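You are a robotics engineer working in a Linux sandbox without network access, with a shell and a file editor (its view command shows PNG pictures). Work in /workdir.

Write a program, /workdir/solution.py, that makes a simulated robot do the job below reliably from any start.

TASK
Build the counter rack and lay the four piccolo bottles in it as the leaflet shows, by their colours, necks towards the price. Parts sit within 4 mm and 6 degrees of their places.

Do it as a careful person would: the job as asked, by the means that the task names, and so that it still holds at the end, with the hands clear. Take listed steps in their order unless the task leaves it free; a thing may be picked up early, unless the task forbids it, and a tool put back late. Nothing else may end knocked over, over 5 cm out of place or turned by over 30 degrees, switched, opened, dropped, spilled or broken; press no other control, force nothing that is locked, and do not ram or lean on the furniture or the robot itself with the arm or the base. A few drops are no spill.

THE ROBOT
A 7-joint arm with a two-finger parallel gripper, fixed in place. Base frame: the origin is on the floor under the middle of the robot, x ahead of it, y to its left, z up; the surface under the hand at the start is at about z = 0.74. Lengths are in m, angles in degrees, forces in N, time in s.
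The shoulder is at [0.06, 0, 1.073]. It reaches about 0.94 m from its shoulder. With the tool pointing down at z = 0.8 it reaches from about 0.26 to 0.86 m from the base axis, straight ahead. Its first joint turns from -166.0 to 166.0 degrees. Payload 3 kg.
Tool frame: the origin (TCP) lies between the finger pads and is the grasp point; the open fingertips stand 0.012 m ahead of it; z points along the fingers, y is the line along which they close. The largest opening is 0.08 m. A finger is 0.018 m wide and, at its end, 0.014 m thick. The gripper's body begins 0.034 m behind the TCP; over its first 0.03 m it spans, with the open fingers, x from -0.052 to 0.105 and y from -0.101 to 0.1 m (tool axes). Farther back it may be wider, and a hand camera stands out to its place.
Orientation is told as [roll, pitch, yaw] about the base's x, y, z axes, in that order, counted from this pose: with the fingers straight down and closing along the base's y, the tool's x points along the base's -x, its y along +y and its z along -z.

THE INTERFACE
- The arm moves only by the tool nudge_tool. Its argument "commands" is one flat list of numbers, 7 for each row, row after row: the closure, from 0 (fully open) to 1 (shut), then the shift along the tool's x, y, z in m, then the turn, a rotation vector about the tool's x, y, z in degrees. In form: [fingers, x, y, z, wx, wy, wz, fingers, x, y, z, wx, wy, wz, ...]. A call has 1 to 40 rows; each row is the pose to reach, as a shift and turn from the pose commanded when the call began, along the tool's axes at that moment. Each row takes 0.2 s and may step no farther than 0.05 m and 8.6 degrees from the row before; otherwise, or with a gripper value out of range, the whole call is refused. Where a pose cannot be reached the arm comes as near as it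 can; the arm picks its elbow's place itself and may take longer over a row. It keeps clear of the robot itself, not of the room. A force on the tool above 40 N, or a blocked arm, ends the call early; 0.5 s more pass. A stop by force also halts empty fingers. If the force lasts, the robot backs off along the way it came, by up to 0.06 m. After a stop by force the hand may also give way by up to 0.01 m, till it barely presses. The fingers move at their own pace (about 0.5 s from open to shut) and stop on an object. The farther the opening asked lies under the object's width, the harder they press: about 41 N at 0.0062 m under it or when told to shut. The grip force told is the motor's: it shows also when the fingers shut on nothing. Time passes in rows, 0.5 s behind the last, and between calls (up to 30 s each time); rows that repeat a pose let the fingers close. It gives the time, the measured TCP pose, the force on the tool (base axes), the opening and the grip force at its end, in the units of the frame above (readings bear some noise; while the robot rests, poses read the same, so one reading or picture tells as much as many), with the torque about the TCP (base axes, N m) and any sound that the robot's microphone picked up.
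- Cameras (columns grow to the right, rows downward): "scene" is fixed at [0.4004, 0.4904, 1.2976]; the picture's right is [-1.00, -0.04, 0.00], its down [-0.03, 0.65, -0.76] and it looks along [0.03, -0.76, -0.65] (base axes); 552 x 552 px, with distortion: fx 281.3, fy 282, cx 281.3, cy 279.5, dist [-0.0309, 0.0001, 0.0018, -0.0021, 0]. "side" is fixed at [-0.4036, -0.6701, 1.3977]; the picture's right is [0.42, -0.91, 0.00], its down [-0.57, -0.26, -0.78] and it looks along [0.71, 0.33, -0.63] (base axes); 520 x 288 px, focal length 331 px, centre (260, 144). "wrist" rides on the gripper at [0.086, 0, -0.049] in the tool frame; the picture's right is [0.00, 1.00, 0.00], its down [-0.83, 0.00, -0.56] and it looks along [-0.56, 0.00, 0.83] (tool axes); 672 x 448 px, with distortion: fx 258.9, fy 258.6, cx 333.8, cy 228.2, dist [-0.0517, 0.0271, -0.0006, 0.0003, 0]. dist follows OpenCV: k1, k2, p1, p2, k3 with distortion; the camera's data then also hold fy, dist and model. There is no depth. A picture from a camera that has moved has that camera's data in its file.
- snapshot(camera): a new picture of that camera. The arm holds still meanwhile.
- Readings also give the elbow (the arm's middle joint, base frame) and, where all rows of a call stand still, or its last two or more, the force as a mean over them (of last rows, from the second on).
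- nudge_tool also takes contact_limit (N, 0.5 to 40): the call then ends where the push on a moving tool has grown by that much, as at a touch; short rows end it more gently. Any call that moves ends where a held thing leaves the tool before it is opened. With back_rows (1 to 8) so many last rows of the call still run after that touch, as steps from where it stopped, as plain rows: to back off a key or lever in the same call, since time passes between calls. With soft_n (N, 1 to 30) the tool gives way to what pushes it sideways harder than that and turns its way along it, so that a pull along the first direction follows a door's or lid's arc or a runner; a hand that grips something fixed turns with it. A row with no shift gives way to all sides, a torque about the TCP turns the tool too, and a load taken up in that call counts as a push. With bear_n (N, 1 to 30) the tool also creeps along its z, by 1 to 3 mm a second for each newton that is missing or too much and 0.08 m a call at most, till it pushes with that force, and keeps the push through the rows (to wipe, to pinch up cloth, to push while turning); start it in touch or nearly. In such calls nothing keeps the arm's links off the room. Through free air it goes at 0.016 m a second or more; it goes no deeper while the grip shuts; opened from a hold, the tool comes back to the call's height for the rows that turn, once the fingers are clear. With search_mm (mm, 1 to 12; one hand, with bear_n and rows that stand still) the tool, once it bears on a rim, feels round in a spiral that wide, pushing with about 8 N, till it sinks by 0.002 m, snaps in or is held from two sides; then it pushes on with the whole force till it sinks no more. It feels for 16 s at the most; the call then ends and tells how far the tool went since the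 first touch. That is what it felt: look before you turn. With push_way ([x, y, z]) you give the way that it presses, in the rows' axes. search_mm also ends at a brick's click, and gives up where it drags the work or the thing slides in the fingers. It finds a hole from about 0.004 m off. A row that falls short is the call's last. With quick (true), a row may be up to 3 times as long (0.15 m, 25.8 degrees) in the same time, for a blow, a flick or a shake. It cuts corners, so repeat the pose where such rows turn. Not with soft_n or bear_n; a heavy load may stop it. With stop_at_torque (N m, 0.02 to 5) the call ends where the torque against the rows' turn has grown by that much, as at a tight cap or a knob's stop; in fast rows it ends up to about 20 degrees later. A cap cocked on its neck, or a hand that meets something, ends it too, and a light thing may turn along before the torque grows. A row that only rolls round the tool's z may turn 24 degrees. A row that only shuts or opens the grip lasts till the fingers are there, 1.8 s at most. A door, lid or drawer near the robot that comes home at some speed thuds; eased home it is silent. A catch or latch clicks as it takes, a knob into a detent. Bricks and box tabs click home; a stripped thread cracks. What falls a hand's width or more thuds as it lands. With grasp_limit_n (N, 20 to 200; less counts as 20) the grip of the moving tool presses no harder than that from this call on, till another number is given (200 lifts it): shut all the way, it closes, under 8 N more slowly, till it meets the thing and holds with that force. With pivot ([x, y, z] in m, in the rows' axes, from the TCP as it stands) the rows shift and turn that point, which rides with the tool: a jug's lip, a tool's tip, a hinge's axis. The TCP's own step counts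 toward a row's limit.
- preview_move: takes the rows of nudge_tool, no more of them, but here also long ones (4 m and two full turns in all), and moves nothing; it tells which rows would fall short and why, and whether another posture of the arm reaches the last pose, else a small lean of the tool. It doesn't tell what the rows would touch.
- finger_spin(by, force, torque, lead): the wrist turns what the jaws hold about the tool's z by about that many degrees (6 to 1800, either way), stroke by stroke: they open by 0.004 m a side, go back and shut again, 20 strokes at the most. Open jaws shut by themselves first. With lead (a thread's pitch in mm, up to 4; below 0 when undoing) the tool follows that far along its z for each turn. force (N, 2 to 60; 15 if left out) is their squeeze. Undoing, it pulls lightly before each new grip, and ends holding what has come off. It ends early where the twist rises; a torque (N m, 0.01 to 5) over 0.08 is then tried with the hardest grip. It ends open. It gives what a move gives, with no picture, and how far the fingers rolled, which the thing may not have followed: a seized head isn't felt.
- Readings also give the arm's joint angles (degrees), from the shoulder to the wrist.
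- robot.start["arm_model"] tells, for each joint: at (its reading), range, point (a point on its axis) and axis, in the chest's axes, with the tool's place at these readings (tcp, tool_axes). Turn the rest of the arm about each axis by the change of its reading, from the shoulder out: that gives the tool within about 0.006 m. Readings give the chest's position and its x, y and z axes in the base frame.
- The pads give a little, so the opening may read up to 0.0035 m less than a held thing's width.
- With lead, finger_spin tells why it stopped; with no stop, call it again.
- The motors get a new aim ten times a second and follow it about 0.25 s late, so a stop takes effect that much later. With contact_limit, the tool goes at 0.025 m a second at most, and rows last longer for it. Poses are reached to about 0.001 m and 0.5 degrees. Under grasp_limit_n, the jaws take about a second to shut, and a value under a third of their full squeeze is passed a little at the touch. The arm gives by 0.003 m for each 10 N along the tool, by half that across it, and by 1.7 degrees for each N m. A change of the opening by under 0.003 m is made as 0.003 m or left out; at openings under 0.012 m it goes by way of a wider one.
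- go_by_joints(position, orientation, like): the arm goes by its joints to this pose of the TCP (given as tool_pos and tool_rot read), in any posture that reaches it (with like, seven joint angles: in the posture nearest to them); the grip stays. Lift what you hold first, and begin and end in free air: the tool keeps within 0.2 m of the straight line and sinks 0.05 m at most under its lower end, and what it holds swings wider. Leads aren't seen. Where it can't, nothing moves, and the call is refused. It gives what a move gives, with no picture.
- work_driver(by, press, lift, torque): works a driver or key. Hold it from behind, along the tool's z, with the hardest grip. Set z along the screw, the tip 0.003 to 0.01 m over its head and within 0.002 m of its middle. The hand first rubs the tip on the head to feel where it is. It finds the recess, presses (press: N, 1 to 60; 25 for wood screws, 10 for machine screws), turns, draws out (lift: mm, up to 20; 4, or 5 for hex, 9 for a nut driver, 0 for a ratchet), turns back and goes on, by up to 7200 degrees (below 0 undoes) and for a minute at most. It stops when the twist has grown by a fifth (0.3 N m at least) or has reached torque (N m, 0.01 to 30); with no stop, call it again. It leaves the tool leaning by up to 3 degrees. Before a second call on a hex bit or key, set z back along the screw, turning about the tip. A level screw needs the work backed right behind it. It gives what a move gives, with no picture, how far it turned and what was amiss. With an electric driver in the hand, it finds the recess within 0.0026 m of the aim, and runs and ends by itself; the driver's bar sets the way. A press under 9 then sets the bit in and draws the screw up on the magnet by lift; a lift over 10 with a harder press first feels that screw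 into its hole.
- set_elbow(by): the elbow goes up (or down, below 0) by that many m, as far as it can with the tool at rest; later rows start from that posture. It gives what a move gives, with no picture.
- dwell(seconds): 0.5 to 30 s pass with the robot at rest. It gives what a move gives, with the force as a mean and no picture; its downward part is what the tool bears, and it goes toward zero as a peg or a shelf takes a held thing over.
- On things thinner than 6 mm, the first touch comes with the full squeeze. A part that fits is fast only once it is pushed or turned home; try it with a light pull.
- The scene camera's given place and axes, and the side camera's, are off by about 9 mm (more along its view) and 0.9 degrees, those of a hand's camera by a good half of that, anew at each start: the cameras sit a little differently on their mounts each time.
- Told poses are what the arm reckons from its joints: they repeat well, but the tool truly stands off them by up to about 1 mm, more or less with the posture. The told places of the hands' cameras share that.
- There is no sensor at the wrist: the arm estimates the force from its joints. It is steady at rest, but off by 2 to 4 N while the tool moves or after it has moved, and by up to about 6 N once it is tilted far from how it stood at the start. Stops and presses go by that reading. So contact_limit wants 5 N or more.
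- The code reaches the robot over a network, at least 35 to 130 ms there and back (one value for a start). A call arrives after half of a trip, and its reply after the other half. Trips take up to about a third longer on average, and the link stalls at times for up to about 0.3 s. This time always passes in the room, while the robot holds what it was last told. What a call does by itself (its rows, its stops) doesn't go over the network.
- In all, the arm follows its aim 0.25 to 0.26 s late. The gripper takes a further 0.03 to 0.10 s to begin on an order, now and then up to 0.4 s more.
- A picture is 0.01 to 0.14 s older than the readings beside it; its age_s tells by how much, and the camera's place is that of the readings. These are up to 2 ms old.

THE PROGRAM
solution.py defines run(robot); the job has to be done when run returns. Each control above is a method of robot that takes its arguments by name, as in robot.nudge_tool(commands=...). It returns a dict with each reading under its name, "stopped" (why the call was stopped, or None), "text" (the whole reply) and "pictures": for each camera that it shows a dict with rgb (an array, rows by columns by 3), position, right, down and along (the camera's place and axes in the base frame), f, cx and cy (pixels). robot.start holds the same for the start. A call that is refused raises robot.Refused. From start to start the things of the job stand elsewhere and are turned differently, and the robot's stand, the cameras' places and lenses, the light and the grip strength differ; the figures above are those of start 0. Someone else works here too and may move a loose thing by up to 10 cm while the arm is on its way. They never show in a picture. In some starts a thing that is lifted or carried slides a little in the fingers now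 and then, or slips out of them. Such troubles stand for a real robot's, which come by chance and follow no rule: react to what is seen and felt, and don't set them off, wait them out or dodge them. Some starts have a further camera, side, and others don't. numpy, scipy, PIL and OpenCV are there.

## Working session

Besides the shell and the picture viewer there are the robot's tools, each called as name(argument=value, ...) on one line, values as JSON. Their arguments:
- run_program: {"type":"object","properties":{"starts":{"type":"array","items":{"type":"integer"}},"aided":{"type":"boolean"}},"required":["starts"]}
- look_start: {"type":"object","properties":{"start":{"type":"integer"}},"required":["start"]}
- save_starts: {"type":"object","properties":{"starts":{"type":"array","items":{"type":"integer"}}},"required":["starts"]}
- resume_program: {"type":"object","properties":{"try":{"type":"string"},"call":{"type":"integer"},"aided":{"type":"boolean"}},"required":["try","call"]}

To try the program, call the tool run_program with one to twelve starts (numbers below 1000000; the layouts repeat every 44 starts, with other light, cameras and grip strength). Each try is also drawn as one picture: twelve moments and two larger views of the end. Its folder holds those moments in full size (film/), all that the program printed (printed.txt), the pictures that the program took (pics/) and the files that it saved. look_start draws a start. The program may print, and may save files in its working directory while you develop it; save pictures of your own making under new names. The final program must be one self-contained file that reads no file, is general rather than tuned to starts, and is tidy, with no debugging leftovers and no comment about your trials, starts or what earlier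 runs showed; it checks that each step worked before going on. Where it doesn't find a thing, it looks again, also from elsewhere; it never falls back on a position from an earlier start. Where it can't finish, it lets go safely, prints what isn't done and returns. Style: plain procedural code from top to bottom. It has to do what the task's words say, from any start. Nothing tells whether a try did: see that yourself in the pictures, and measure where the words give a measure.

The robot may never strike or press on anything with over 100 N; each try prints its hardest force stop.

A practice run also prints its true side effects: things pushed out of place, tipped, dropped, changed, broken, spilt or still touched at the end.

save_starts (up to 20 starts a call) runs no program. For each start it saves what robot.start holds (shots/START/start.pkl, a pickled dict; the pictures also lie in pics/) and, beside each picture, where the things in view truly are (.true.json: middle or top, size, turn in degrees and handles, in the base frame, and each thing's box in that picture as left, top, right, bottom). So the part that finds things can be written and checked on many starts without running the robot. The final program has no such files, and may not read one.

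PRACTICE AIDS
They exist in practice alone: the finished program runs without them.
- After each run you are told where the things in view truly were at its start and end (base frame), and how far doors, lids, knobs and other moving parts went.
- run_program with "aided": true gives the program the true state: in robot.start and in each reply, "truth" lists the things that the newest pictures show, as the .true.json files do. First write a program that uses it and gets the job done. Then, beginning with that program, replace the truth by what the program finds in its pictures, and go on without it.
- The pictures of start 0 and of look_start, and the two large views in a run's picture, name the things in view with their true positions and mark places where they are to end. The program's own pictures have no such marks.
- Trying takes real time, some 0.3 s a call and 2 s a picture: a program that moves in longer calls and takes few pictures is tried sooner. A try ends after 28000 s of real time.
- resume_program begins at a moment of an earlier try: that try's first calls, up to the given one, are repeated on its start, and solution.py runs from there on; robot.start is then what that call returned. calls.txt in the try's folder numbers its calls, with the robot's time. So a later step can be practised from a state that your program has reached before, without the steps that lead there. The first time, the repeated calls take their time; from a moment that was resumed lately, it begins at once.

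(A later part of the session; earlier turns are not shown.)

```bash
cd /workdir && ls && wc -l src/* && cat src/a_models.py src/b_vision.py
```

```text
aided.py
build.sh
lib0.py
pics
runs
shots
solution.py
src
start0
tmp
  143 src/a_models.py
  184 src/b_vision.py
   64 src/b_vz_hunt.py
  130 src/c_motion.py
  175 src/d_world.py
  105 src/e_plan.py
  197 src/f_work.py
  998 total
"""Builds the counter rack and lays the four piccolo bottles in it, as the leaflet shows.

Every part has a small solid model.  The hand camera is calibrated on the plinth, and the models are fitted to the
edges in its pictures: before each grasp, while a part is held, and after it is let go.
Lengths are in m and angles in degrees; a pose is a 4 x 4 matrix in the base frame.
"""
from types import SimpleNamespace

import cv2
import numpy as np
from scipy.optimize import least_squares
from scipy.spatial.transform import Rotation

TABLE = 0.74
UP = np.array([0.0, 0.0, 1.0])
FINGERS_DOWN = np.diag([-1.0, 1.0, -1.0, 1.0])


# ---------------------------------------------------------------- poses

def make_pose(position=(0, 0, 0), roll=0.0, pitch=0.0, yaw=0.0):
    pose = np.eye(4)
    pose[:3, :3] = Rotation.from_euler("xyz", [roll, pitch, yaw], degrees=True).as_matrix()
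    pose[:3, 3] = position
    return pose


def shifted(pose, shift):
    return make_pose(shift) @ pose


def stepped(pose, step):
    """The pose after a small shift and turn (rotation vector) along its own axes."""
    change = make_pose(step[:3])
    change[:3, :3] = Rotation.from_rotvec(step[3:], degrees=True).as_matrix()
    return pose @ change


def step_between(start, end):
    change = np.linalg.inv(start) @ end
    return np.r_[change[:3, 3], Rotation.from_matrix(change[:3, :3]).as_rotvec(degrees=True)]


def apply(pose, points):
    return np.asarray(points) @ pose[:3, :3].T + pose[:3, 3]


def unit(vectors):
    return vectors / np.maximum(np.linalg.norm(vectors, axis=-1, keepdims=True), 1e-12)


def heading(vector):
    return np.degrees(np.arctan2(vector[1], vector[0]))


def level(angle):
    return np.array([np.cos(np.radians(angle)), np.sin(np.radians(angle)), 0.0 * angle])


def wrap(angle):
    return (angle + 180) % 360 - 180


def angle_between(a, b):
    return np.degrees(np.arccos(np.clip(unit(a) @ unit(b), -1, 1)))


# ---------------------------------------------------------------- models of the parts (drawn in mm)

def loft(loops, marked=(), blank=()):
    """The solid through a row of polygons: its faces, and points on its edges with the normals on either side.

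    Loops in `marked` are borders between colours; the bands after the loops in `blank` show no clear outline.
    """
    loops = np.array(loops, float) / 1000
    ahead = np.roll(loops, -1, 1)
    faces = np.stack([loops[:-1], ahead[:-1], ahead[1:], loops[1:]], 2)
    normals = unit(np.cross(faces[:, :, 2] - faces[:, :, 0], faces[:, :, 3] - faces[:, :, 1]))
    edges = []
    for i, k in np.ndindex(normals.shape[:2]):
        sides = [(loops[i, k], loops[i + 1, k], normals[i, k - 1], False, i not in blank)]
        if i > 0:
            sides.append((loops[i, k], ahead[i, k], normals[i - 1, k], i in marked, True))
        for a, b, other, border, clear in sides:
            length = np.linalg.norm(b - a)
            count = max(1, round(length / 0.003))
            crease = border or other @ normals[i, k] < 0.85
            for j in range(count if length > 1e-5 else 0):
                edges.append(np.r_[a + (b - a) * (j + 0.5) / count, (b - a) / count, normals[i, k], other, crease, clear])
    return faces.reshape(-1, 4, 3), np.array(edges)


def turned(profile, at=(0, 0, 0), **marks):
    """A solid of revolution about z, from (height, radius) pairs."""
    angles = np.arange(28) * 2 * np.pi / 28
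    return loft([np.c_[r * np.cos(angles), r * np.sin(angles), np.full(28, z)] + at for z, r in profile], **marks)


def bar(profile, width, at=(0, 0, 0)):
    """A solid along x that stands on z = 0, from (x, height) pairs."""
    profile = [(profile[0][0], 0), *profile, (profile[-1][0], 0)]
    half = width / 2
    return loft([np.add([(x, -half, 0), (x, half, 0), (x, half, z), (x, -half, z)], at) for x, z in profile])


def cradle(profile, at=(0, 0, 0)):
    """A rail with two notches and an eye at each end."""
    eye = [(0, 10), (0, 13), (22, 13), (22, 7.5), (19.8, 5.3), (2.2, 5.3), (0, 7.5), (0, 10)]
    body = bar([(-x, z) for x, z in profile[::-1]] + profile, 18, at)
    return [body] + [turned(eye, np.add(at, (x, 0, 0))) for x in (-100, 100)]


def moved(solid, pose):
    faces, edges = solid
    return apply(pose, faces), np.c_[apply(pose, edges[:, :3]), edges[:, 3:12] @ np.kron(np.eye(3), pose[:3, :3].T), edges[:, 12:]]


def model(*solids, colour=None, probes=()):
    """A part made of solids, which shows its colour at the probe points."""
    faces, edges = (np.concatenate(part) for part in zip(*solids))
    return SimpleNamespace(solid=(faces, edges), faces=faces, points=edges[:, :3], spans=edges[:, 3:6], left=edges[:, 6:9], right=edges[:, 9:12],
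                           crease=edges[:, 12] > 0, clear=edges[:, 13] > 0, colour=colour, probes=np.array(probes) / 1000)


DARK, GREEN, PINK = 8, 9, 10
LOW_RAIL = [(12, 26), (34.5, 12), (45.5, 12), (68, 26), (72, 26), (81, 21), (91, 21)]
TALL_RAIL = [(23.5, 38), (35, 26), (45, 26), (56.5, 38), (60.5, 38), (80, 21), (91, 21)]
BOTTLE = turned([(-98, 0), (-98, 23), (-95, 26), (-77, 26), (-20, 26), (-3, 26), (10, 23.5), (26, 17.5), (39, 13),
                 (78, 13), (80, 14.5), (94, 14.5), (98, 11.5), (98, 0)], marked=[7], blank=[3])
BOTTLE_PROBES = [(0, 0, z) for z in (-94, -90, -86, -10, 5, 20, 45, 70, 86, 92)]
POST = turned([(-43, 0), (-43, 3.2), (-40.5, 4.8), (-30, 4.8), (-30, 8.5), (-28.5, 10), (28.5, 10), (30, 8.5), (30, 4.8),
               (40.5, 4.8), (43, 3.2), (43, 0)])
PLINTH = [bar([(-122, 16), (122, 16)], 154), *cradle(LOW_RAIL, (0, 57, 16)), *cradle(TALL_RAIL, (0, -57, 16))]
MODELS = {
    "rack": model(*PLINTH),
    "post": model(POST, colour=DARK, probes=[(0, 0, z) for z in (-24, -12, 0, 12, 24)]),
    "low rail": model(*cradle(LOW_RAIL)),
    "tall rail": model(*cradle(TALL_RAIL)),
    "green bottle": model(BOTTLE, colour=GREEN, probes=BOTTLE_PROBES),
    "pink bottle": model(BOTTLE, colour=PINK, probes=BOTTLE_PROBES),
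}
FINGER = model(loft([[(-x, y0, z), (x, y0, z), (x, y1, z), (-x, y1, z)] for z, x, y0, y1 in
                     [(-50, 0, 10, 38), (-50, 13, 10, 38), (-30, 13, 10, 36), (-10, 11, -1, 17), (13, 10, -1, 14), (13, 0, -1, 14)]]))


# ---------------------------------------------------------------- pictures

def told_pose(picture):
    pose = make_pose(picture["position"])
    pose[:3, :3] = Rotation.from_matrix(np.array([picture["right"], picture["down"], picture["along"]]).T).as_matrix()
    return pose


def make_view(picture, opening):
    """A picture of the hand camera, with the pose of the hand and the outline of its fingers."""
    told = told_pose(picture)
    hand = told @ np.linalg.inv(state.lens)
    rgb = np.asarray(picture["rgb"], np.float32)
    light = cv2.GaussianBlur((rgb * np.float32(225 / max(np.percentile(rgb[..., 0], 92), 90))) ** 2, (0, 0), 0.6) + 700
    finger = FINGER.faces + [0, opening / 2, 0]
    return SimpleNamespace(told=told, hand=hand, light=light,
                           fingers=apply(hand, np.concatenate([finger, finger * [-1, -1, 1]])),
                           focal=np.array([picture["f"], picture.get("fy", picture["f"])]),
                           centre=np.array([picture["cx"], picture["cy"]]),
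                           dist=np.array(picture.get("dist", np.zeros(5)), float))


def camera(view):
    return stepped(view.told, state.mount)


def project(view, points, pose=None):
    local = apply(np.linalg.inv(camera(view) if pose is None else pose), points)
    x, y = (np.clip(local[..., i] / np.maximum(local[..., 2], 1e-4), -2, 2) for i in (0, 1))
    k1, k2, p1, p2, k3 = view.dist
    r2 = x * x + y * y
    scale = 1 + r2 * (k1 + r2 * (k2 + r2 * k3))
    bent = [x * scale + 2 * p1 * x * y + p2 * (r2 + 2 * x * x), y * scale + 2 * p2 * x * y + p1 * (r2 + 2 * y * y)]
    return np.stack(bent, -1) * view.focal + view.centre


def on_plane(view, pixels, height):
    """Where the lines of sight through the pixels meet a level plane."""
    flat = cv2.undistortPoints(((pixels - view.centre) / view.focal).reshape(-1, 1, 2), np.eye(3), view.dist)[:, 0]
    pose = camera(view)
    rays = np.c_[flat, np.ones(len(flat))] @ pose[:3, :3].T
    return pose[:3, 3] + rays * ((height - pose[2, 3]) / np.minimum(rays[:, 2], -1e-3))[:, None]


def in_picture(view, pixels):
    rows, columns = view.light.shape[:2]
    return np.all((pixels > 4) & (pixels < [columns - 5, rows - 16]), -1)


def sample(image, pixels):
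    flat = pixels.reshape(-1, 2).astype(np.float32)
    padded = np.resize(flat, (-(-len(flat) // 1024), 1024, 2))
    values = cv2.remap(image, padded, None, cv2.INTER_LINEAR, borderMode=cv2.BORDER_REPLICATE)
    return values.reshape(-1, *image.shape[2:])[:len(flat)].reshape(pixels.shape[:-1] + image.shape[2:])


def hidden(eye, points, faces):
    """Which of the points lie behind one of the faces."""
    corners = faces - eye
    normals = np.cross(corners[:, 2] - corners[:, 0], corners[:, 3] - corners[:, 1])
    offsets = np.sum(normals * corners[:, 0], 1)
    corners, normals, offsets = corners[offsets < 0], normals[offsets < 0], offsets[offsets < 0]
    rays = unit(points - eye)
    covered = np.ones((len(points), len(corners)), bool)
    for k in range(4):
        covered &= rays @ np.cross(corners[:, k], corners[:, k - 1]).T >= -1e-12
    ray, face = np.nonzero(covered)
    depth = offsets[face] / np.minimum(np.sum(rays[ray] * normals[face], 1), -1e-15)
    return np.isin(np.arange(len(points)), ray[depth < np.linalg.norm(points - eye, axis=1)[ray] - 0.002])


def faces_of(things):
    return [apply(thing.pose, MODELS[thing.kind].faces) for thing in things]


def facing(shape, eye, chosen=slice(None)):
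    """Which edge points of a shape lie on its outline or on a crease, as seen from a point in its own frame."""
    sight = eye - shape.points[chosen]
    left, right = np.sum(shape.left[chosen] * sight, 1) > 0, np.sum(shape.right[chosen] * sight, 1) > 0
    return shape.clear[chosen] & ((left != right) | (left & right & shape.crease[chosen]))


def outline(view, kind, pose, screens):
    """The edge points of a part that show in the picture, in its own frame, with their image normals and weights."""
    shape = MODELS[kind]
    eye = camera(view)[:3, 3]
    shown = np.flatnonzero(facing(shape, apply(np.linalg.inv(pose), eye)))
    points = apply(pose, shape.points[shown])
    pixels = project(view, points)
    spans = project(view, apply(pose, shape.points[shown] + shape.spans[shown])) - pixels
    keep = in_picture(view, pixels)
    keep[keep] = ~hidden(eye, points[keep], np.concatenate([apply(pose, shape.faces), view.fingers, *screens]))
    weights = np.minimum(np.linalg.norm(spans[keep], axis=1) / 4, 1.5)
    return shape.points[shown[keep]], unit(spans[keep]) @ [[0, 1], [-1, 0]], weights


def edge_strength(view, pixels, normals, offsets):
    """How clear an edge crosses each normal at each offset, from 0 to 1."""
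    along = normals @ [[0, 1], [-1, 0]]
    line = pixels[:, None] + offsets[:, None] * normals[:, None]
    strip = np.stack([sample(view.light, line + side * along[:, None]) for side in (-1.0, 0.0, 1.0)])
    middle = strip.mean(0)
    slope = np.gradient(middle, offsets, axis=1)
    across = np.linalg.norm(slope / middle, axis=-1) / 2
    lengthwise = np.linalg.norm((strip[2] - strip[0]) / middle, axis=-1) / 4
    return np.linalg.norm(slope, axis=-1), across / (across + 0.03 + 1.5 * lengthwise)


def measure_edges(view, points, normals, frame, reach):
    """Pixels of points in a frame, how they move along their normals with that frame, and the edges found there."""
    pixels = project(view, apply(frame, points))
    nudges = np.diag([1e-4] * 3 + [0.05] * 3)
    motion = [np.sum((project(view, apply(stepped(frame, n), points)) - pixels) * normals, 1) / n.sum() for n in nudges]
    offsets = np.arange(-reach, reach + 0.1, 0.5)
    slope, strength = edge_strength(view, pixels, normals, offsets)
    before, middle, after = slope[:, :-2], slope[:, 1:-1], slope[:, 2:]
    places = offsets[1:-1] + 0.25 * (before - after) / np.minimum(before - 2 * middle + after, -1e-9)
    peaks = np.where((middle > before) & (middle >= after), strength[:, 1:-1], 0)
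    return pixels, np.array(motion).T, places, peaks


def fit(view, kind, pose, doubt, screens=(), axes=np.eye(4), search=True):
    """Fits a part to the edges near a pose.  `doubt` is that pose's spread along and about the given axes.

    The result has the better pose, the share of the outline that the picture bears out, and the matched edges.
    """
    start = frame = shifted(axes, pose[:3, 3] - axes[:3, 3])
    within, doubt = np.linalg.inv(start) @ pose, np.asarray(doubt, float)
    for reach, widths in [(16, (2.0, 1.4)), (8, (1.4, 1.0)), (4, (1.0, 0.7)), (4, (0.7, 0.6))][0 if search else 1:]:
        points, normals, weights = outline(view, kind, frame @ within, screens)
        if weights.sum() < 8:
            return SimpleNamespace(kind=kind, pose=pose, support=0.0, extent=0.0)
        pixels, motion, places, peaks = measure_edges(view, apply(within, points), normals, frame, reach)
        taken, step = step_between(start, frame), np.zeros(6)
        if search and reach > 4:
            trials = TRIALS * doubt * reach / 16
            blur = np.exp(-0.5 * (np.arange(-6, 7) * 0.5 / (reach / 12)) ** 2)
            padded = np.pad(peaks, ((0, 0), (7, 7)))
            spread = np.max([b * padded[:, i:i + peaks.shape[1] + 2] for i, b in enumerate(blur)], 0)
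            cells = np.clip(np.rint((trials @ motion.T + reach) * 2).astype(int), 0, spread.shape[1] - 1)
            merit = spread[np.arange(len(points)), cells] ** 2 @ weights / weights.sum()
            step = trials[np.argmax(merit - 0.003 * np.sum(((taken + trials) / doubt) ** 2, 1))]
        for width in np.repeat(widths, 3):
            misses = places - (motion @ step)[:, None]
            best = np.arange(len(points)), np.argmax(peaks ** 2 * np.exp(-0.5 * (misses / (1.5 * width)) ** 2), 1)
            trust = weights * peaks[best] ** 2 / (1 + (misses[best] / width) ** 2) ** 2
            normal = motion.T * trust @ motion + np.diag(doubt ** -2.0)
            step = step + np.linalg.solve(normal, motion.T @ (trust * misses[best]) - (taken + step) / doubt ** 2)
        frame = stepped(frame, step)
    agreed = np.clip(peaks[best] / 0.55, 0, 1) ** 2 * np.exp(-0.5 * ((places[best] - motion @ step) / 0.8) ** 2)
    ways = weights[:, None] * (normals @ level(np.arange(0, 180, 15))[:2]) ** 4
    support = np.mean([agreed @ weights / weights.sum(), np.min(agreed @ ways / (ways.sum(0) + 1e-9))])
    return SimpleNamespace(kind=kind, pose=frame @ within, support=support, extent=weights.sum(),
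                           matches=(points, pixels + normals * places[best][:, None], normals, trust))


def best_fit(view, kind, poses, doubt, screens=(), axes=np.eye(4)):
    fits = [fit(view, kind, poses[0], doubt, screens, axes, search=False)]
    return max(fits + [fit(view, kind, pose, doubt, screens, axes) for pose in poses], key=lambda found: found.support)


TRIALS = np.r_[np.zeros((1, 6)), np.random.default_rng(0).normal(size=(1500, 6))]
state = SimpleNamespace(mount=np.zeros(6))


def calibrate(views, fits):
    """Finds how the camera sits on its mount from fits of the plinth in several views; returns the plinth's pose."""
    guess = make_pose([*fits[0].pose[:2, 3], TABLE], yaw=heading(fits[0].pose[:, 0]))
    doubt = np.array([0.02, 0.02, 0.001, 0.15, 0.15, 5, 0.008, 0.008, 0.012, 1, 1, 1])

    def misses(scaled):
        values = scaled * doubt
        rows = [scaled]
        for view, found in zip(views, fits):
            points, pixels, normals, trust = found.matches
            seen = project(view, apply(stepped(guess, values[:6]), points), stepped(view.told, values[6:]))
            rows.append(np.sum((seen - pixels) * normals, 1) * np.sqrt(trust / 4))
        return np.concatenate(rows)

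    values = least_squares(misses, np.zeros(12)).x * doubt
    state.mount = values[6:]
    return stepped(guess, values[:6])
```

```bash
cd /workdir && cat src/b_vz_hunt.py src/c_motion.py src/d_world.py
```

```text
# ---------------------------------------------------------------- searching a picture for parts

CELL = 0.0025
TILE = 64


def feature_maps(view):
    """For each pixel: how well an edge fits each of eight directions, then how dark, green and pink it is."""
    tone = np.log(view.light) / 2
    across, down = (cv2.Sobel(tone, cv2.CV_32F, *order, scale=1 / 8) for order in ((1, 0), (0, 1)))
    total = np.sum(across ** 2 + down ** 2, -1) + 1e-9
    strength = np.sqrt(total) / (np.sqrt(total) + 0.05)
    maps = []
    for x, y, _ in map(level, np.arange(8) * 22.5):
        share = np.sum((across * np.float32(x) + down * np.float32(y)) ** 2, -1) / total
        maps.append(cv2.GaussianBlur(cv2.dilate(share ** 5 * strength, np.ones((3, 3))), (0, 0), 1.0))
    maps = list(maps - 0.5 * np.mean(maps, 0))
    red, tint = np.sqrt(view.light[..., 0]), tone @ np.float32([1, -2, 1])
    tint -= np.percentile(tint[red >= np.percentile(red, 75)], 35)
    colours = [(120 - red) / 40, (-0.04 - tint) / 0.12, np.minimum((tint - 0.15) / 0.12, (red - 70) / 40)]
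    return np.stack(maps + [cv2.morphologyEx(np.clip(c, 0, 1), cv2.MORPH_CLOSE, np.ones((7, 7))) for c in colours])


def read_maps(view, points):
    pixels = project(view, points)
    columns, rows = np.moveaxis(np.rint(pixels).astype(int) * in_picture(view, pixels)[..., None], -1, 0)
    return view.maps[:, rows, columns] * in_picture(view, pixels)


def matches(view, kind, rest, yaws, middle):
    """Slides a part, lying as in `rest`, over a square of the table; returns (score, pose) where it matches best."""
    shape, margin = MODELS[kind], 72
    height = apply(rest, shape.points)[:, 2].mean()
    cells = (np.arange(TILE + 2 * margin) - margin - TILE // 2) * CELL
    ground = np.stack(np.broadcast_arrays(cells[:, None] + middle[0], cells + middle[1], height), -1)
    windows = np.lib.stride_tricks.sliding_window_view(read_maps(view, ground), (TILE, TILE), (1, 2))
    bare = np.flatnonzero(~hidden(rest[:3, 3] + UP, apply(rest, shape.points), apply(rest, shape.faces)))

    def mean_at(channels, pixels):
        offsets = np.rint((on_plane(view, pixels, height)[:, :2] - middle[:2]) / CELL).astype(int) + margin
        return windows[(channels, *np.clip(offsets, 0, 2 * margin).T)].mean(0)

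    poses, scores = [make_pose([*middle[:2], 0], yaw=yaw) @ rest for yaw in yaws], []
    for pose in poses:
        shown = bare[facing(shape, apply(np.linalg.inv(pose), view.told[:3, 3]))[bare]]
        pixels, ends = project(view, apply(pose, [shape.points[shown], shape.points[shown] + shape.spans[shown]]))
        channels = np.rint(heading((ends - pixels).T) / 22.5 + 4).astype(int) % 8
        lengths = np.linalg.norm(ends - pixels, axis=1)
        shares = np.cumsum(lengths / np.sqrt(np.bincount(channels, lengths)[channels] + 1))
        chosen = np.searchsorted(shares, np.linspace(0, shares[-1], 120))
        score = mean_at(channels[chosen], pixels[chosen])
        scores.append(score * mean_at(shape.colour, project(view, apply(pose, shape.probes))) if shape.colour else score)
    best, turn = np.max(scores, 0), np.argmax(scores, 0)
    peaks = np.argwhere((best == cv2.dilate(best, np.ones((15, 15)))) & (best > 0.1))
    return [(best[i, j], shifted(poses[turn[i, j]], (cells[i + margin], cells[j + margin], 0))) for i, j in peaks]


def candidates(view, kind, rest, yaws):
    """The likeliest places of a part in a picture taken from above."""
    focus = on_plane(view, view.centre[None] - [0, 40], TABLE)[0]
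    tiles = [focus + (np.array([i, j, 0]) - 1.5) * TILE * CELL for i, j in np.ndindex(4, 4)]
    return sorted((match for middle in tiles for match in matches(view, kind, rest, yaws, middle)), key=lambda m: -m[0])


# ---------------------------------------------------------------- moving the hand

SHOULDER = np.array([0.06, 0.0, 1.073])
OPEN = 0.08


def tool_pose(position, yaw, pitch=0.0, roll=0.0):
    return make_pose(position, roll, pitch, yaw) @ FINGERS_DOWN


def tool_angles(pose):
    return Rotation.from_matrix((pose @ FINGERS_DOWN)[:3, :3]).as_euler("xyz", degrees=True)


def azimuth(position):
    return heading(position - SHOULDER)


def note(reply):
    state.reading = reply
    state.hand = make_pose(reply["tool_pos"], *reply["tool_rot"]) @ FINGERS_DOWN
    return reply


def path_to(goal, stride):
    """Poses on the straight way to a goal, turning the way round that the wrist allows."""
    start, first, last = state.hand[:3, 3], tool_angles(state.hand), tool_angles(goal)
    wound = azimuth(start) - state.reading["joint angles"][6]
    first[2] = wound + wrap(first[2] - wound)
    last[2] = first[2] + wrap(last[2] - first[2])
    twist = last[2] - azimuth(goal[:3, 3]) - 47
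    if abs(twist) > 187:
        last[2] -= 360 * np.sign(twist)
    count = int(max(np.linalg.norm(goal[:3, 3] - start) / stride, np.linalg.norm(last - first) / 7.5)) + 1
    return [make_pose(start + (goal[:3, 3] - start) * share, *(first + (last - first) * share)) @ FINGERS_DOWN
            for share in np.arange(1, count + 1) / count]


def rows_for(poses):
    rows, turn = [], np.zeros(3)
    for pose in poses:
        step = step_between(state.hand, pose)
        turn = min(step[3:], step[3:] - 360 * unit(step[3:]), key=lambda way: np.linalg.norm(way - turn))
        rows += [1 - state.opening / OPEN, *step[:3], *turn]
    return [float(value) for value in rows]


def is_at(goal, distance, angle):
    miss = step_between(state.hand, goal)
    return np.linalg.norm(miss[:3]) < distance and np.linalg.norm(miss[3:]) < angle


def move(goal, stride=0.04, exact=False, **limits):
    """Moves the hand straight to a pose and tells whether it got there."""
    misses = 0
    while misses < 3:
        poses = path_to(goal, stride)[:21]
        if note(state.robot.nudge_tool(commands=rows_for(poses + poses[-1:]), **limits))["stopped"]:
            return False
        if is_at(goal, *((0.0005, 0.25) if exact else (0.005, 1.5))):
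            return True
        misses += len(poses) < 21 or not is_at(poses[-1], 0.02, 5)
    return is_at(goal, 0.002, 1)


def set_fingers(opening):
    state.opening = opening
    return note(state.robot.nudge_tool(commands=rows_for([state.hand] * 3)))["grip_width"]


def look():
    picture = state.robot.snapshot(camera="wrist")["pictures"]["wrist"]
    return make_view(picture, state.reading["grip_width"])


def viewpoint(target, distance, yaw, pitch):
    """The pose of the hand from which the camera sees a point a little above the middle of its picture."""
    pose = tool_pose((0, 0, 0), yaw, pitch)
    return shifted(pose, target - apply(pose @ state.lens, distance * unit(np.array([0, -0.2, 1]))))


def can_reach(goal):
    poses = path_to(goal, 0.1)
    return "would fall short" not in state.robot.preview_move(commands=rows_for(poses[::-1][::3][::-1]))["text"]


def stretch(hand):
    """How far the wrist stands from the shoulder with the hand in a pose."""
    x, y, z = apply(np.linalg.inv(hand), SHOULDER)
    return np.hypot(np.hypot(x, y) - 0.088, z + 0.207)


def hand_corners(opening):
    tips = [(x, y, 0.012) for x in (-0.009, 0.009) for y in (-opening / 2 - 0.014, opening / 2 + 0.014)]
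    return np.array(tips + [(x, y, -0.034) for x in (-0.052, 0.105) for y in (-0.101, 0.101)])


def clearance(hand, opening, points):
    """How far the fingers and the gripper's body stay from the points, on their way in along the tool's z."""
    x, y, z = apply(np.linalg.inv(hand), points).T
    fingers = np.max([abs(x) - 0.011, z - 0.012, abs(y) - opening / 2 - 0.015 - np.maximum(-0.008 - z, 0)], 0)
    body = np.max([abs(x - 0.0265) - 0.0785, z + 0.034, abs(y) - 0.101], 0)
    return np.minimum(fingers, body).min(initial=1.0)


def points_of(things):
    return np.concatenate([np.zeros((0, 3))] + [apply(thing.pose, MODELS[thing.kind].points) for thing in things])


def travel(goal, **arrival):
    """Goes to a pose over everything that stands near the way, and tells whether it got there."""
    start, end = state.hand[:3, 3], goal[:3, 3]
    stops = [start, end]
    if abs(azimuth(end) - azimuth(start)) > 70:
        stops.insert(1, 0.5 * level((azimuth(end) + azimuth(start)) / 2))
    way = np.concatenate([np.linspace(a, b, 12) for a, b in zip(stops, stops[1:])])
    points = points_of(state.loose + ([state.rack] if state.rack else []))
    near = np.linalg.norm(points[:, None, :2] - way[:, :2], axis=2).min(1) < 0.17
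    load = np.r_[hand_corners(OPEN), points_of([state.held] if state.held else [])]
    hanging = max(pose[2, 3] - apply(pose, load)[:, 2].min() for pose in path_to(goal, 1.0) + [state.hand])
    height = max(points[near, 2].max(initial=TABLE + 0.04) + hanging + (0.02 if state.held else 0.06), end[2])
    if start[2] < height - 0.005 and not move(shifted(state.hand, UP * (height - start[2]))):
        return False
    if len(stops) > 2 and not move(tool_pose(stops[1] + UP * max(height, start[2]), heading(stops[1]))):
        return False
    if end[2] < height - 0.005 and not move(shifted(goal, UP * (height - end[2]))):
        return False
    return move(goal, **arrival)


# ---------------------------------------------------------------- where things are

# The leaflet's steps in their order, in the plinth's frame: its price is on the side towards -y.
STEPS = [
    ("green bottle", make_pose((-0.04, 0.004, 0.056), roll=90)),
    ("pink bottle", make_pose((0.04, 0.004, 0.056), roll=90)),
    *[("post", make_pose((x, y, 0.067))) for y in (0.057, -0.057) for x in (-0.1, 0.1)],
    ("low rail", make_pose((0, 0.057, 0.096))),
    ("tall rail", make_pose((0, -0.057, 0.096))),
    ("pink bottle", make_pose((-0.04, 0.004, 0.136), roll=90)),
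    ("green bottle", make_pose((0.04, 0.004, 0.136), roll=90)),
]

# How a part may lie, as (height over the table, roll, turn after which it looks the same); first as it is laid out.
RESTS = {
    "bottle": [(0.031, 90, 360), (0.06, 90, 360), (0.14, 90, 360)],
    "post": [(0.06, 0, 5), (0.016, 90, 180), (0.04, 90, 180), (0.085, 90, 180)],
    "rail": [(0.006, 0, 180), (0.018, 92, 360), (0.037, 180, 180), (0.096, 0, 180)],
}
CLEAR_MATCH = {"bottle": 0.46, "post": 0.57, "rail": 0.59, "rack": 0.55}
ROUGH = (0.006, 0.006, 0.006, 3, 3, 3)
FINE = (0.003, 0.003, 0.002, 1, 1, 2)


def family(kind):
    return kind.split()[-1]


def merit(found):
    """Above 0 where a fit is borne out as well as that of a part in plain view."""
    return found.support - CLEAR_MATCH[family(found.kind)]


def misfit(kind, pose, other):
    """The distance and the angle between two poses of a part, leaving out turns that do not change it."""
    angles = [angle_between(pose[:3, 2], other[:3, 2])]
    if kind == "post":
        angles = [min(angles[0], 180 - angles[0])]
    if family(kind) == "rail":
        angles.append(90 - abs(90 - angle_between(pose[:3, 0], other[:3, 0])))
    return np.linalg.norm(pose[:3, 3] - other[:3, 3]), max(angles)


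def agrees(kind, pose, other, distance, angle):
    return np.all(np.less(misfit(kind, pose, other), (distance, angle)))


def rack_parts():
    """The parts that belong to the rack by now, its two fixed rails included."""
    fixed = [("low rail", make_pose((0, 0.057, 0.016))), ("tall rail", make_pose((0, -0.057, 0.016)))]
    return [SimpleNamespace(kind=kind, pose=state.rack.pose @ pose) for kind, pose in fixed + list(state.placed.values())]


def update_rack_model():
    MODELS["rack"] = model(*PLINTH, *[moved(MODELS[kind].solid, pose) for kind, pose in state.placed.values()])


def screens_for(part=None):
    """The faces of everything known that may hide a part."""
    held = [SimpleNamespace(kind=state.held.kind, pose=state.hand @ state.held.pose)] if state.held else []
    return faces_of([thing for thing in [state.rack] + state.loose + held if thing and thing is not part])


def look_down_on(point, distance=0.42):
    """A picture from above; the hand stays within easy reach for it."""
    bearing = heading(point)
    target = level(bearing) * np.clip(np.hypot(*point[:2]), 0.4, 0.66) + UP * TABLE
    travel(viewpoint(target, distance, bearing, 20))
    view = look()
    view.maps = feature_maps(view)
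    return view


def sightings(view, kind, rest, count):
    """Fits of a part at its likeliest places in a picture."""
    height, roll, turn = rest
    found = []
    for _, pose in candidates(view, kind, make_pose(UP * (TABLE + height), roll), range(0, turn, 5))[:count]:
        seen = fit(view, kind, pose, ROUGH)
        shape = MODELS[kind]
        coloured = not shape.colour or read_maps(view, apply(seen.pose, shape.probes))[shape.colour].mean() > 0.55
        if coloured and seen.extent > 28 and in_picture(view, project(view, points_of([seen]))).mean() > 0.8:
            found.append(seen)
    return found


def find_rack(bearings):
    """Looks for the rack in one direction after another, and tells whether it was found."""
    for bearing in bearings:
        view = look_down_on(0.56 * level(bearing))
        seen = sightings(view, "rack", (0, 0, 360), 4)
        seen += [fit(view, "rack", found.pose @ make_pose(yaw=180), ROUGH) for found in seen]
        if seen and max(map(merit, seen)) > -0.05:
            state.rack = max(seen, key=merit)
            return True
    return False


def calibrate_on_rack():
    """Looks at the plinth from several sides to learn its place, which way it faces, and how the camera is mounted."""
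    middle, views = state.rack.pose[:3, 3] + 0.03 * UP, []
    for aside, turn, pitch in (0.12, 0, 18), (-0.12, 0, 12), (0, -70, 5), (0, 110, 20):
        travel(viewpoint(middle + aside * level(azimuth(middle) + 90), 0.27, azimuth(middle) + turn, pitch))
        views.append(look())
    ways = [[best_fit(view, "rack", [state.rack.pose @ make_pose(yaw=turn)], ROUGH) for view in views] for turn in (0, 180)]
    fits = max(ways, key=lambda way: sum(map(merit, way)))
    for _ in range(2):
        if min(map(merit, fits)) < -0.1:
            return False
        state.rack.pose = calibrate(views, fits)
        fits = [fit(view, "rack", state.rack.pose, FINE, search=False) for view in views]
    return np.mean(list(map(merit, fits))) > 0


def locate_rack(view):
    """The rack's pose as a close picture shows it, or None if it does not stand where it did."""
    found = best_fit(view, "rack", [state.rack.pose], (0.003, 0.003, 0.001, 0.3, 0.3, 1), screens_for(state.rack))
    if found.extent < 60:
        return state.rack.pose
    if merit(found) < -0.2:
        return None
    state.rack.pose = make_pose([*found.pose[:2, 3], TABLE], yaw=heading(found.pose[:, 0]))
    return found.pose


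def find_rack_again():
    bearing = heading(state.rack.pose[:3, 3])
    return find_rack([bearing + turn for turn in (0, 15, -15)])


def locate(view, part):
    """Fits a known part in a close picture; a bottle is also tried shifted, as its label can pass for its end."""
    shifts = (0, -0.018, 0.018) if family(part.kind) == "bottle" else (0,)
    starts = [part.pose @ make_pose(UP * shift) for shift in shifts]
    return best_fit(view, part.kind, starts, (0.005, 0.005, 0.003, 1.5, 1.5, 3), screens_for(part))


def overlaps(a, b, share=0.5):
    gaps = np.linalg.norm(points_of([a])[::16, None] - points_of([b])[::16], axis=2)
    return np.mean(gaps.min(1) < 0.008) > share


def survey(first=None):
    """Looks over the table, at a given point first, till every part that is still to be fitted has been found."""
    wanted = [kind for number, (kind, _) in enumerate(STEPS) if number not in state.placed]
    bearing = heading(state.rack.pose[:3, 3])
    spots = ([] if first is None else [first]) + [0.6 * level(bearing + turn) for turn in (28, -28, 0)]
    spots += [reach * level(bearing + turn) for reach, turn in ((0.7, -24), (0.7, 24), (0.5, 55), (0.4, 0), (0.5, -55))]
    views, seen, searched = [], [], set()

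    def belief(found):
        return merit(found) - 0.06 * sum(agrees(found.kind, found.pose, other.pose, 0.012, 8) for other in state.refuted)

    def settle():
        """Takes the best sightings that leave each other room; returns the kinds that are still in doubt."""
        state.loose, missing = [], list(wanted)
        for found in sorted(seen, key=belief, reverse=True):
            taken = state.loose + rack_parts()
            if found.kind in missing and belief(found) > -0.1 and not any(overlaps(found, other) for other in taken):
                state.loose.append(found)
                missing.remove(found.kind)
        return set(missing + [found.kind for found in state.loose if belief(found) < 0])

    for spot in spots:
        views.append(look_down_on(spot))
        for tier in range(4 if len(views) > 2 else 1):
            for number, view in enumerate(views):
                for kind in settle():
                    if tier < len(RESTS[family(kind)]) and (number, kind, tier) not in searched:
                        searched.add((number, kind, tier))
                        seen += sightings(view, kind, RESTS[family(kind)][tier], 5 + wanted.count(kind))
        if not settle() or len(views) > 4 and len(state.loose) == len(wanted):
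            return
```

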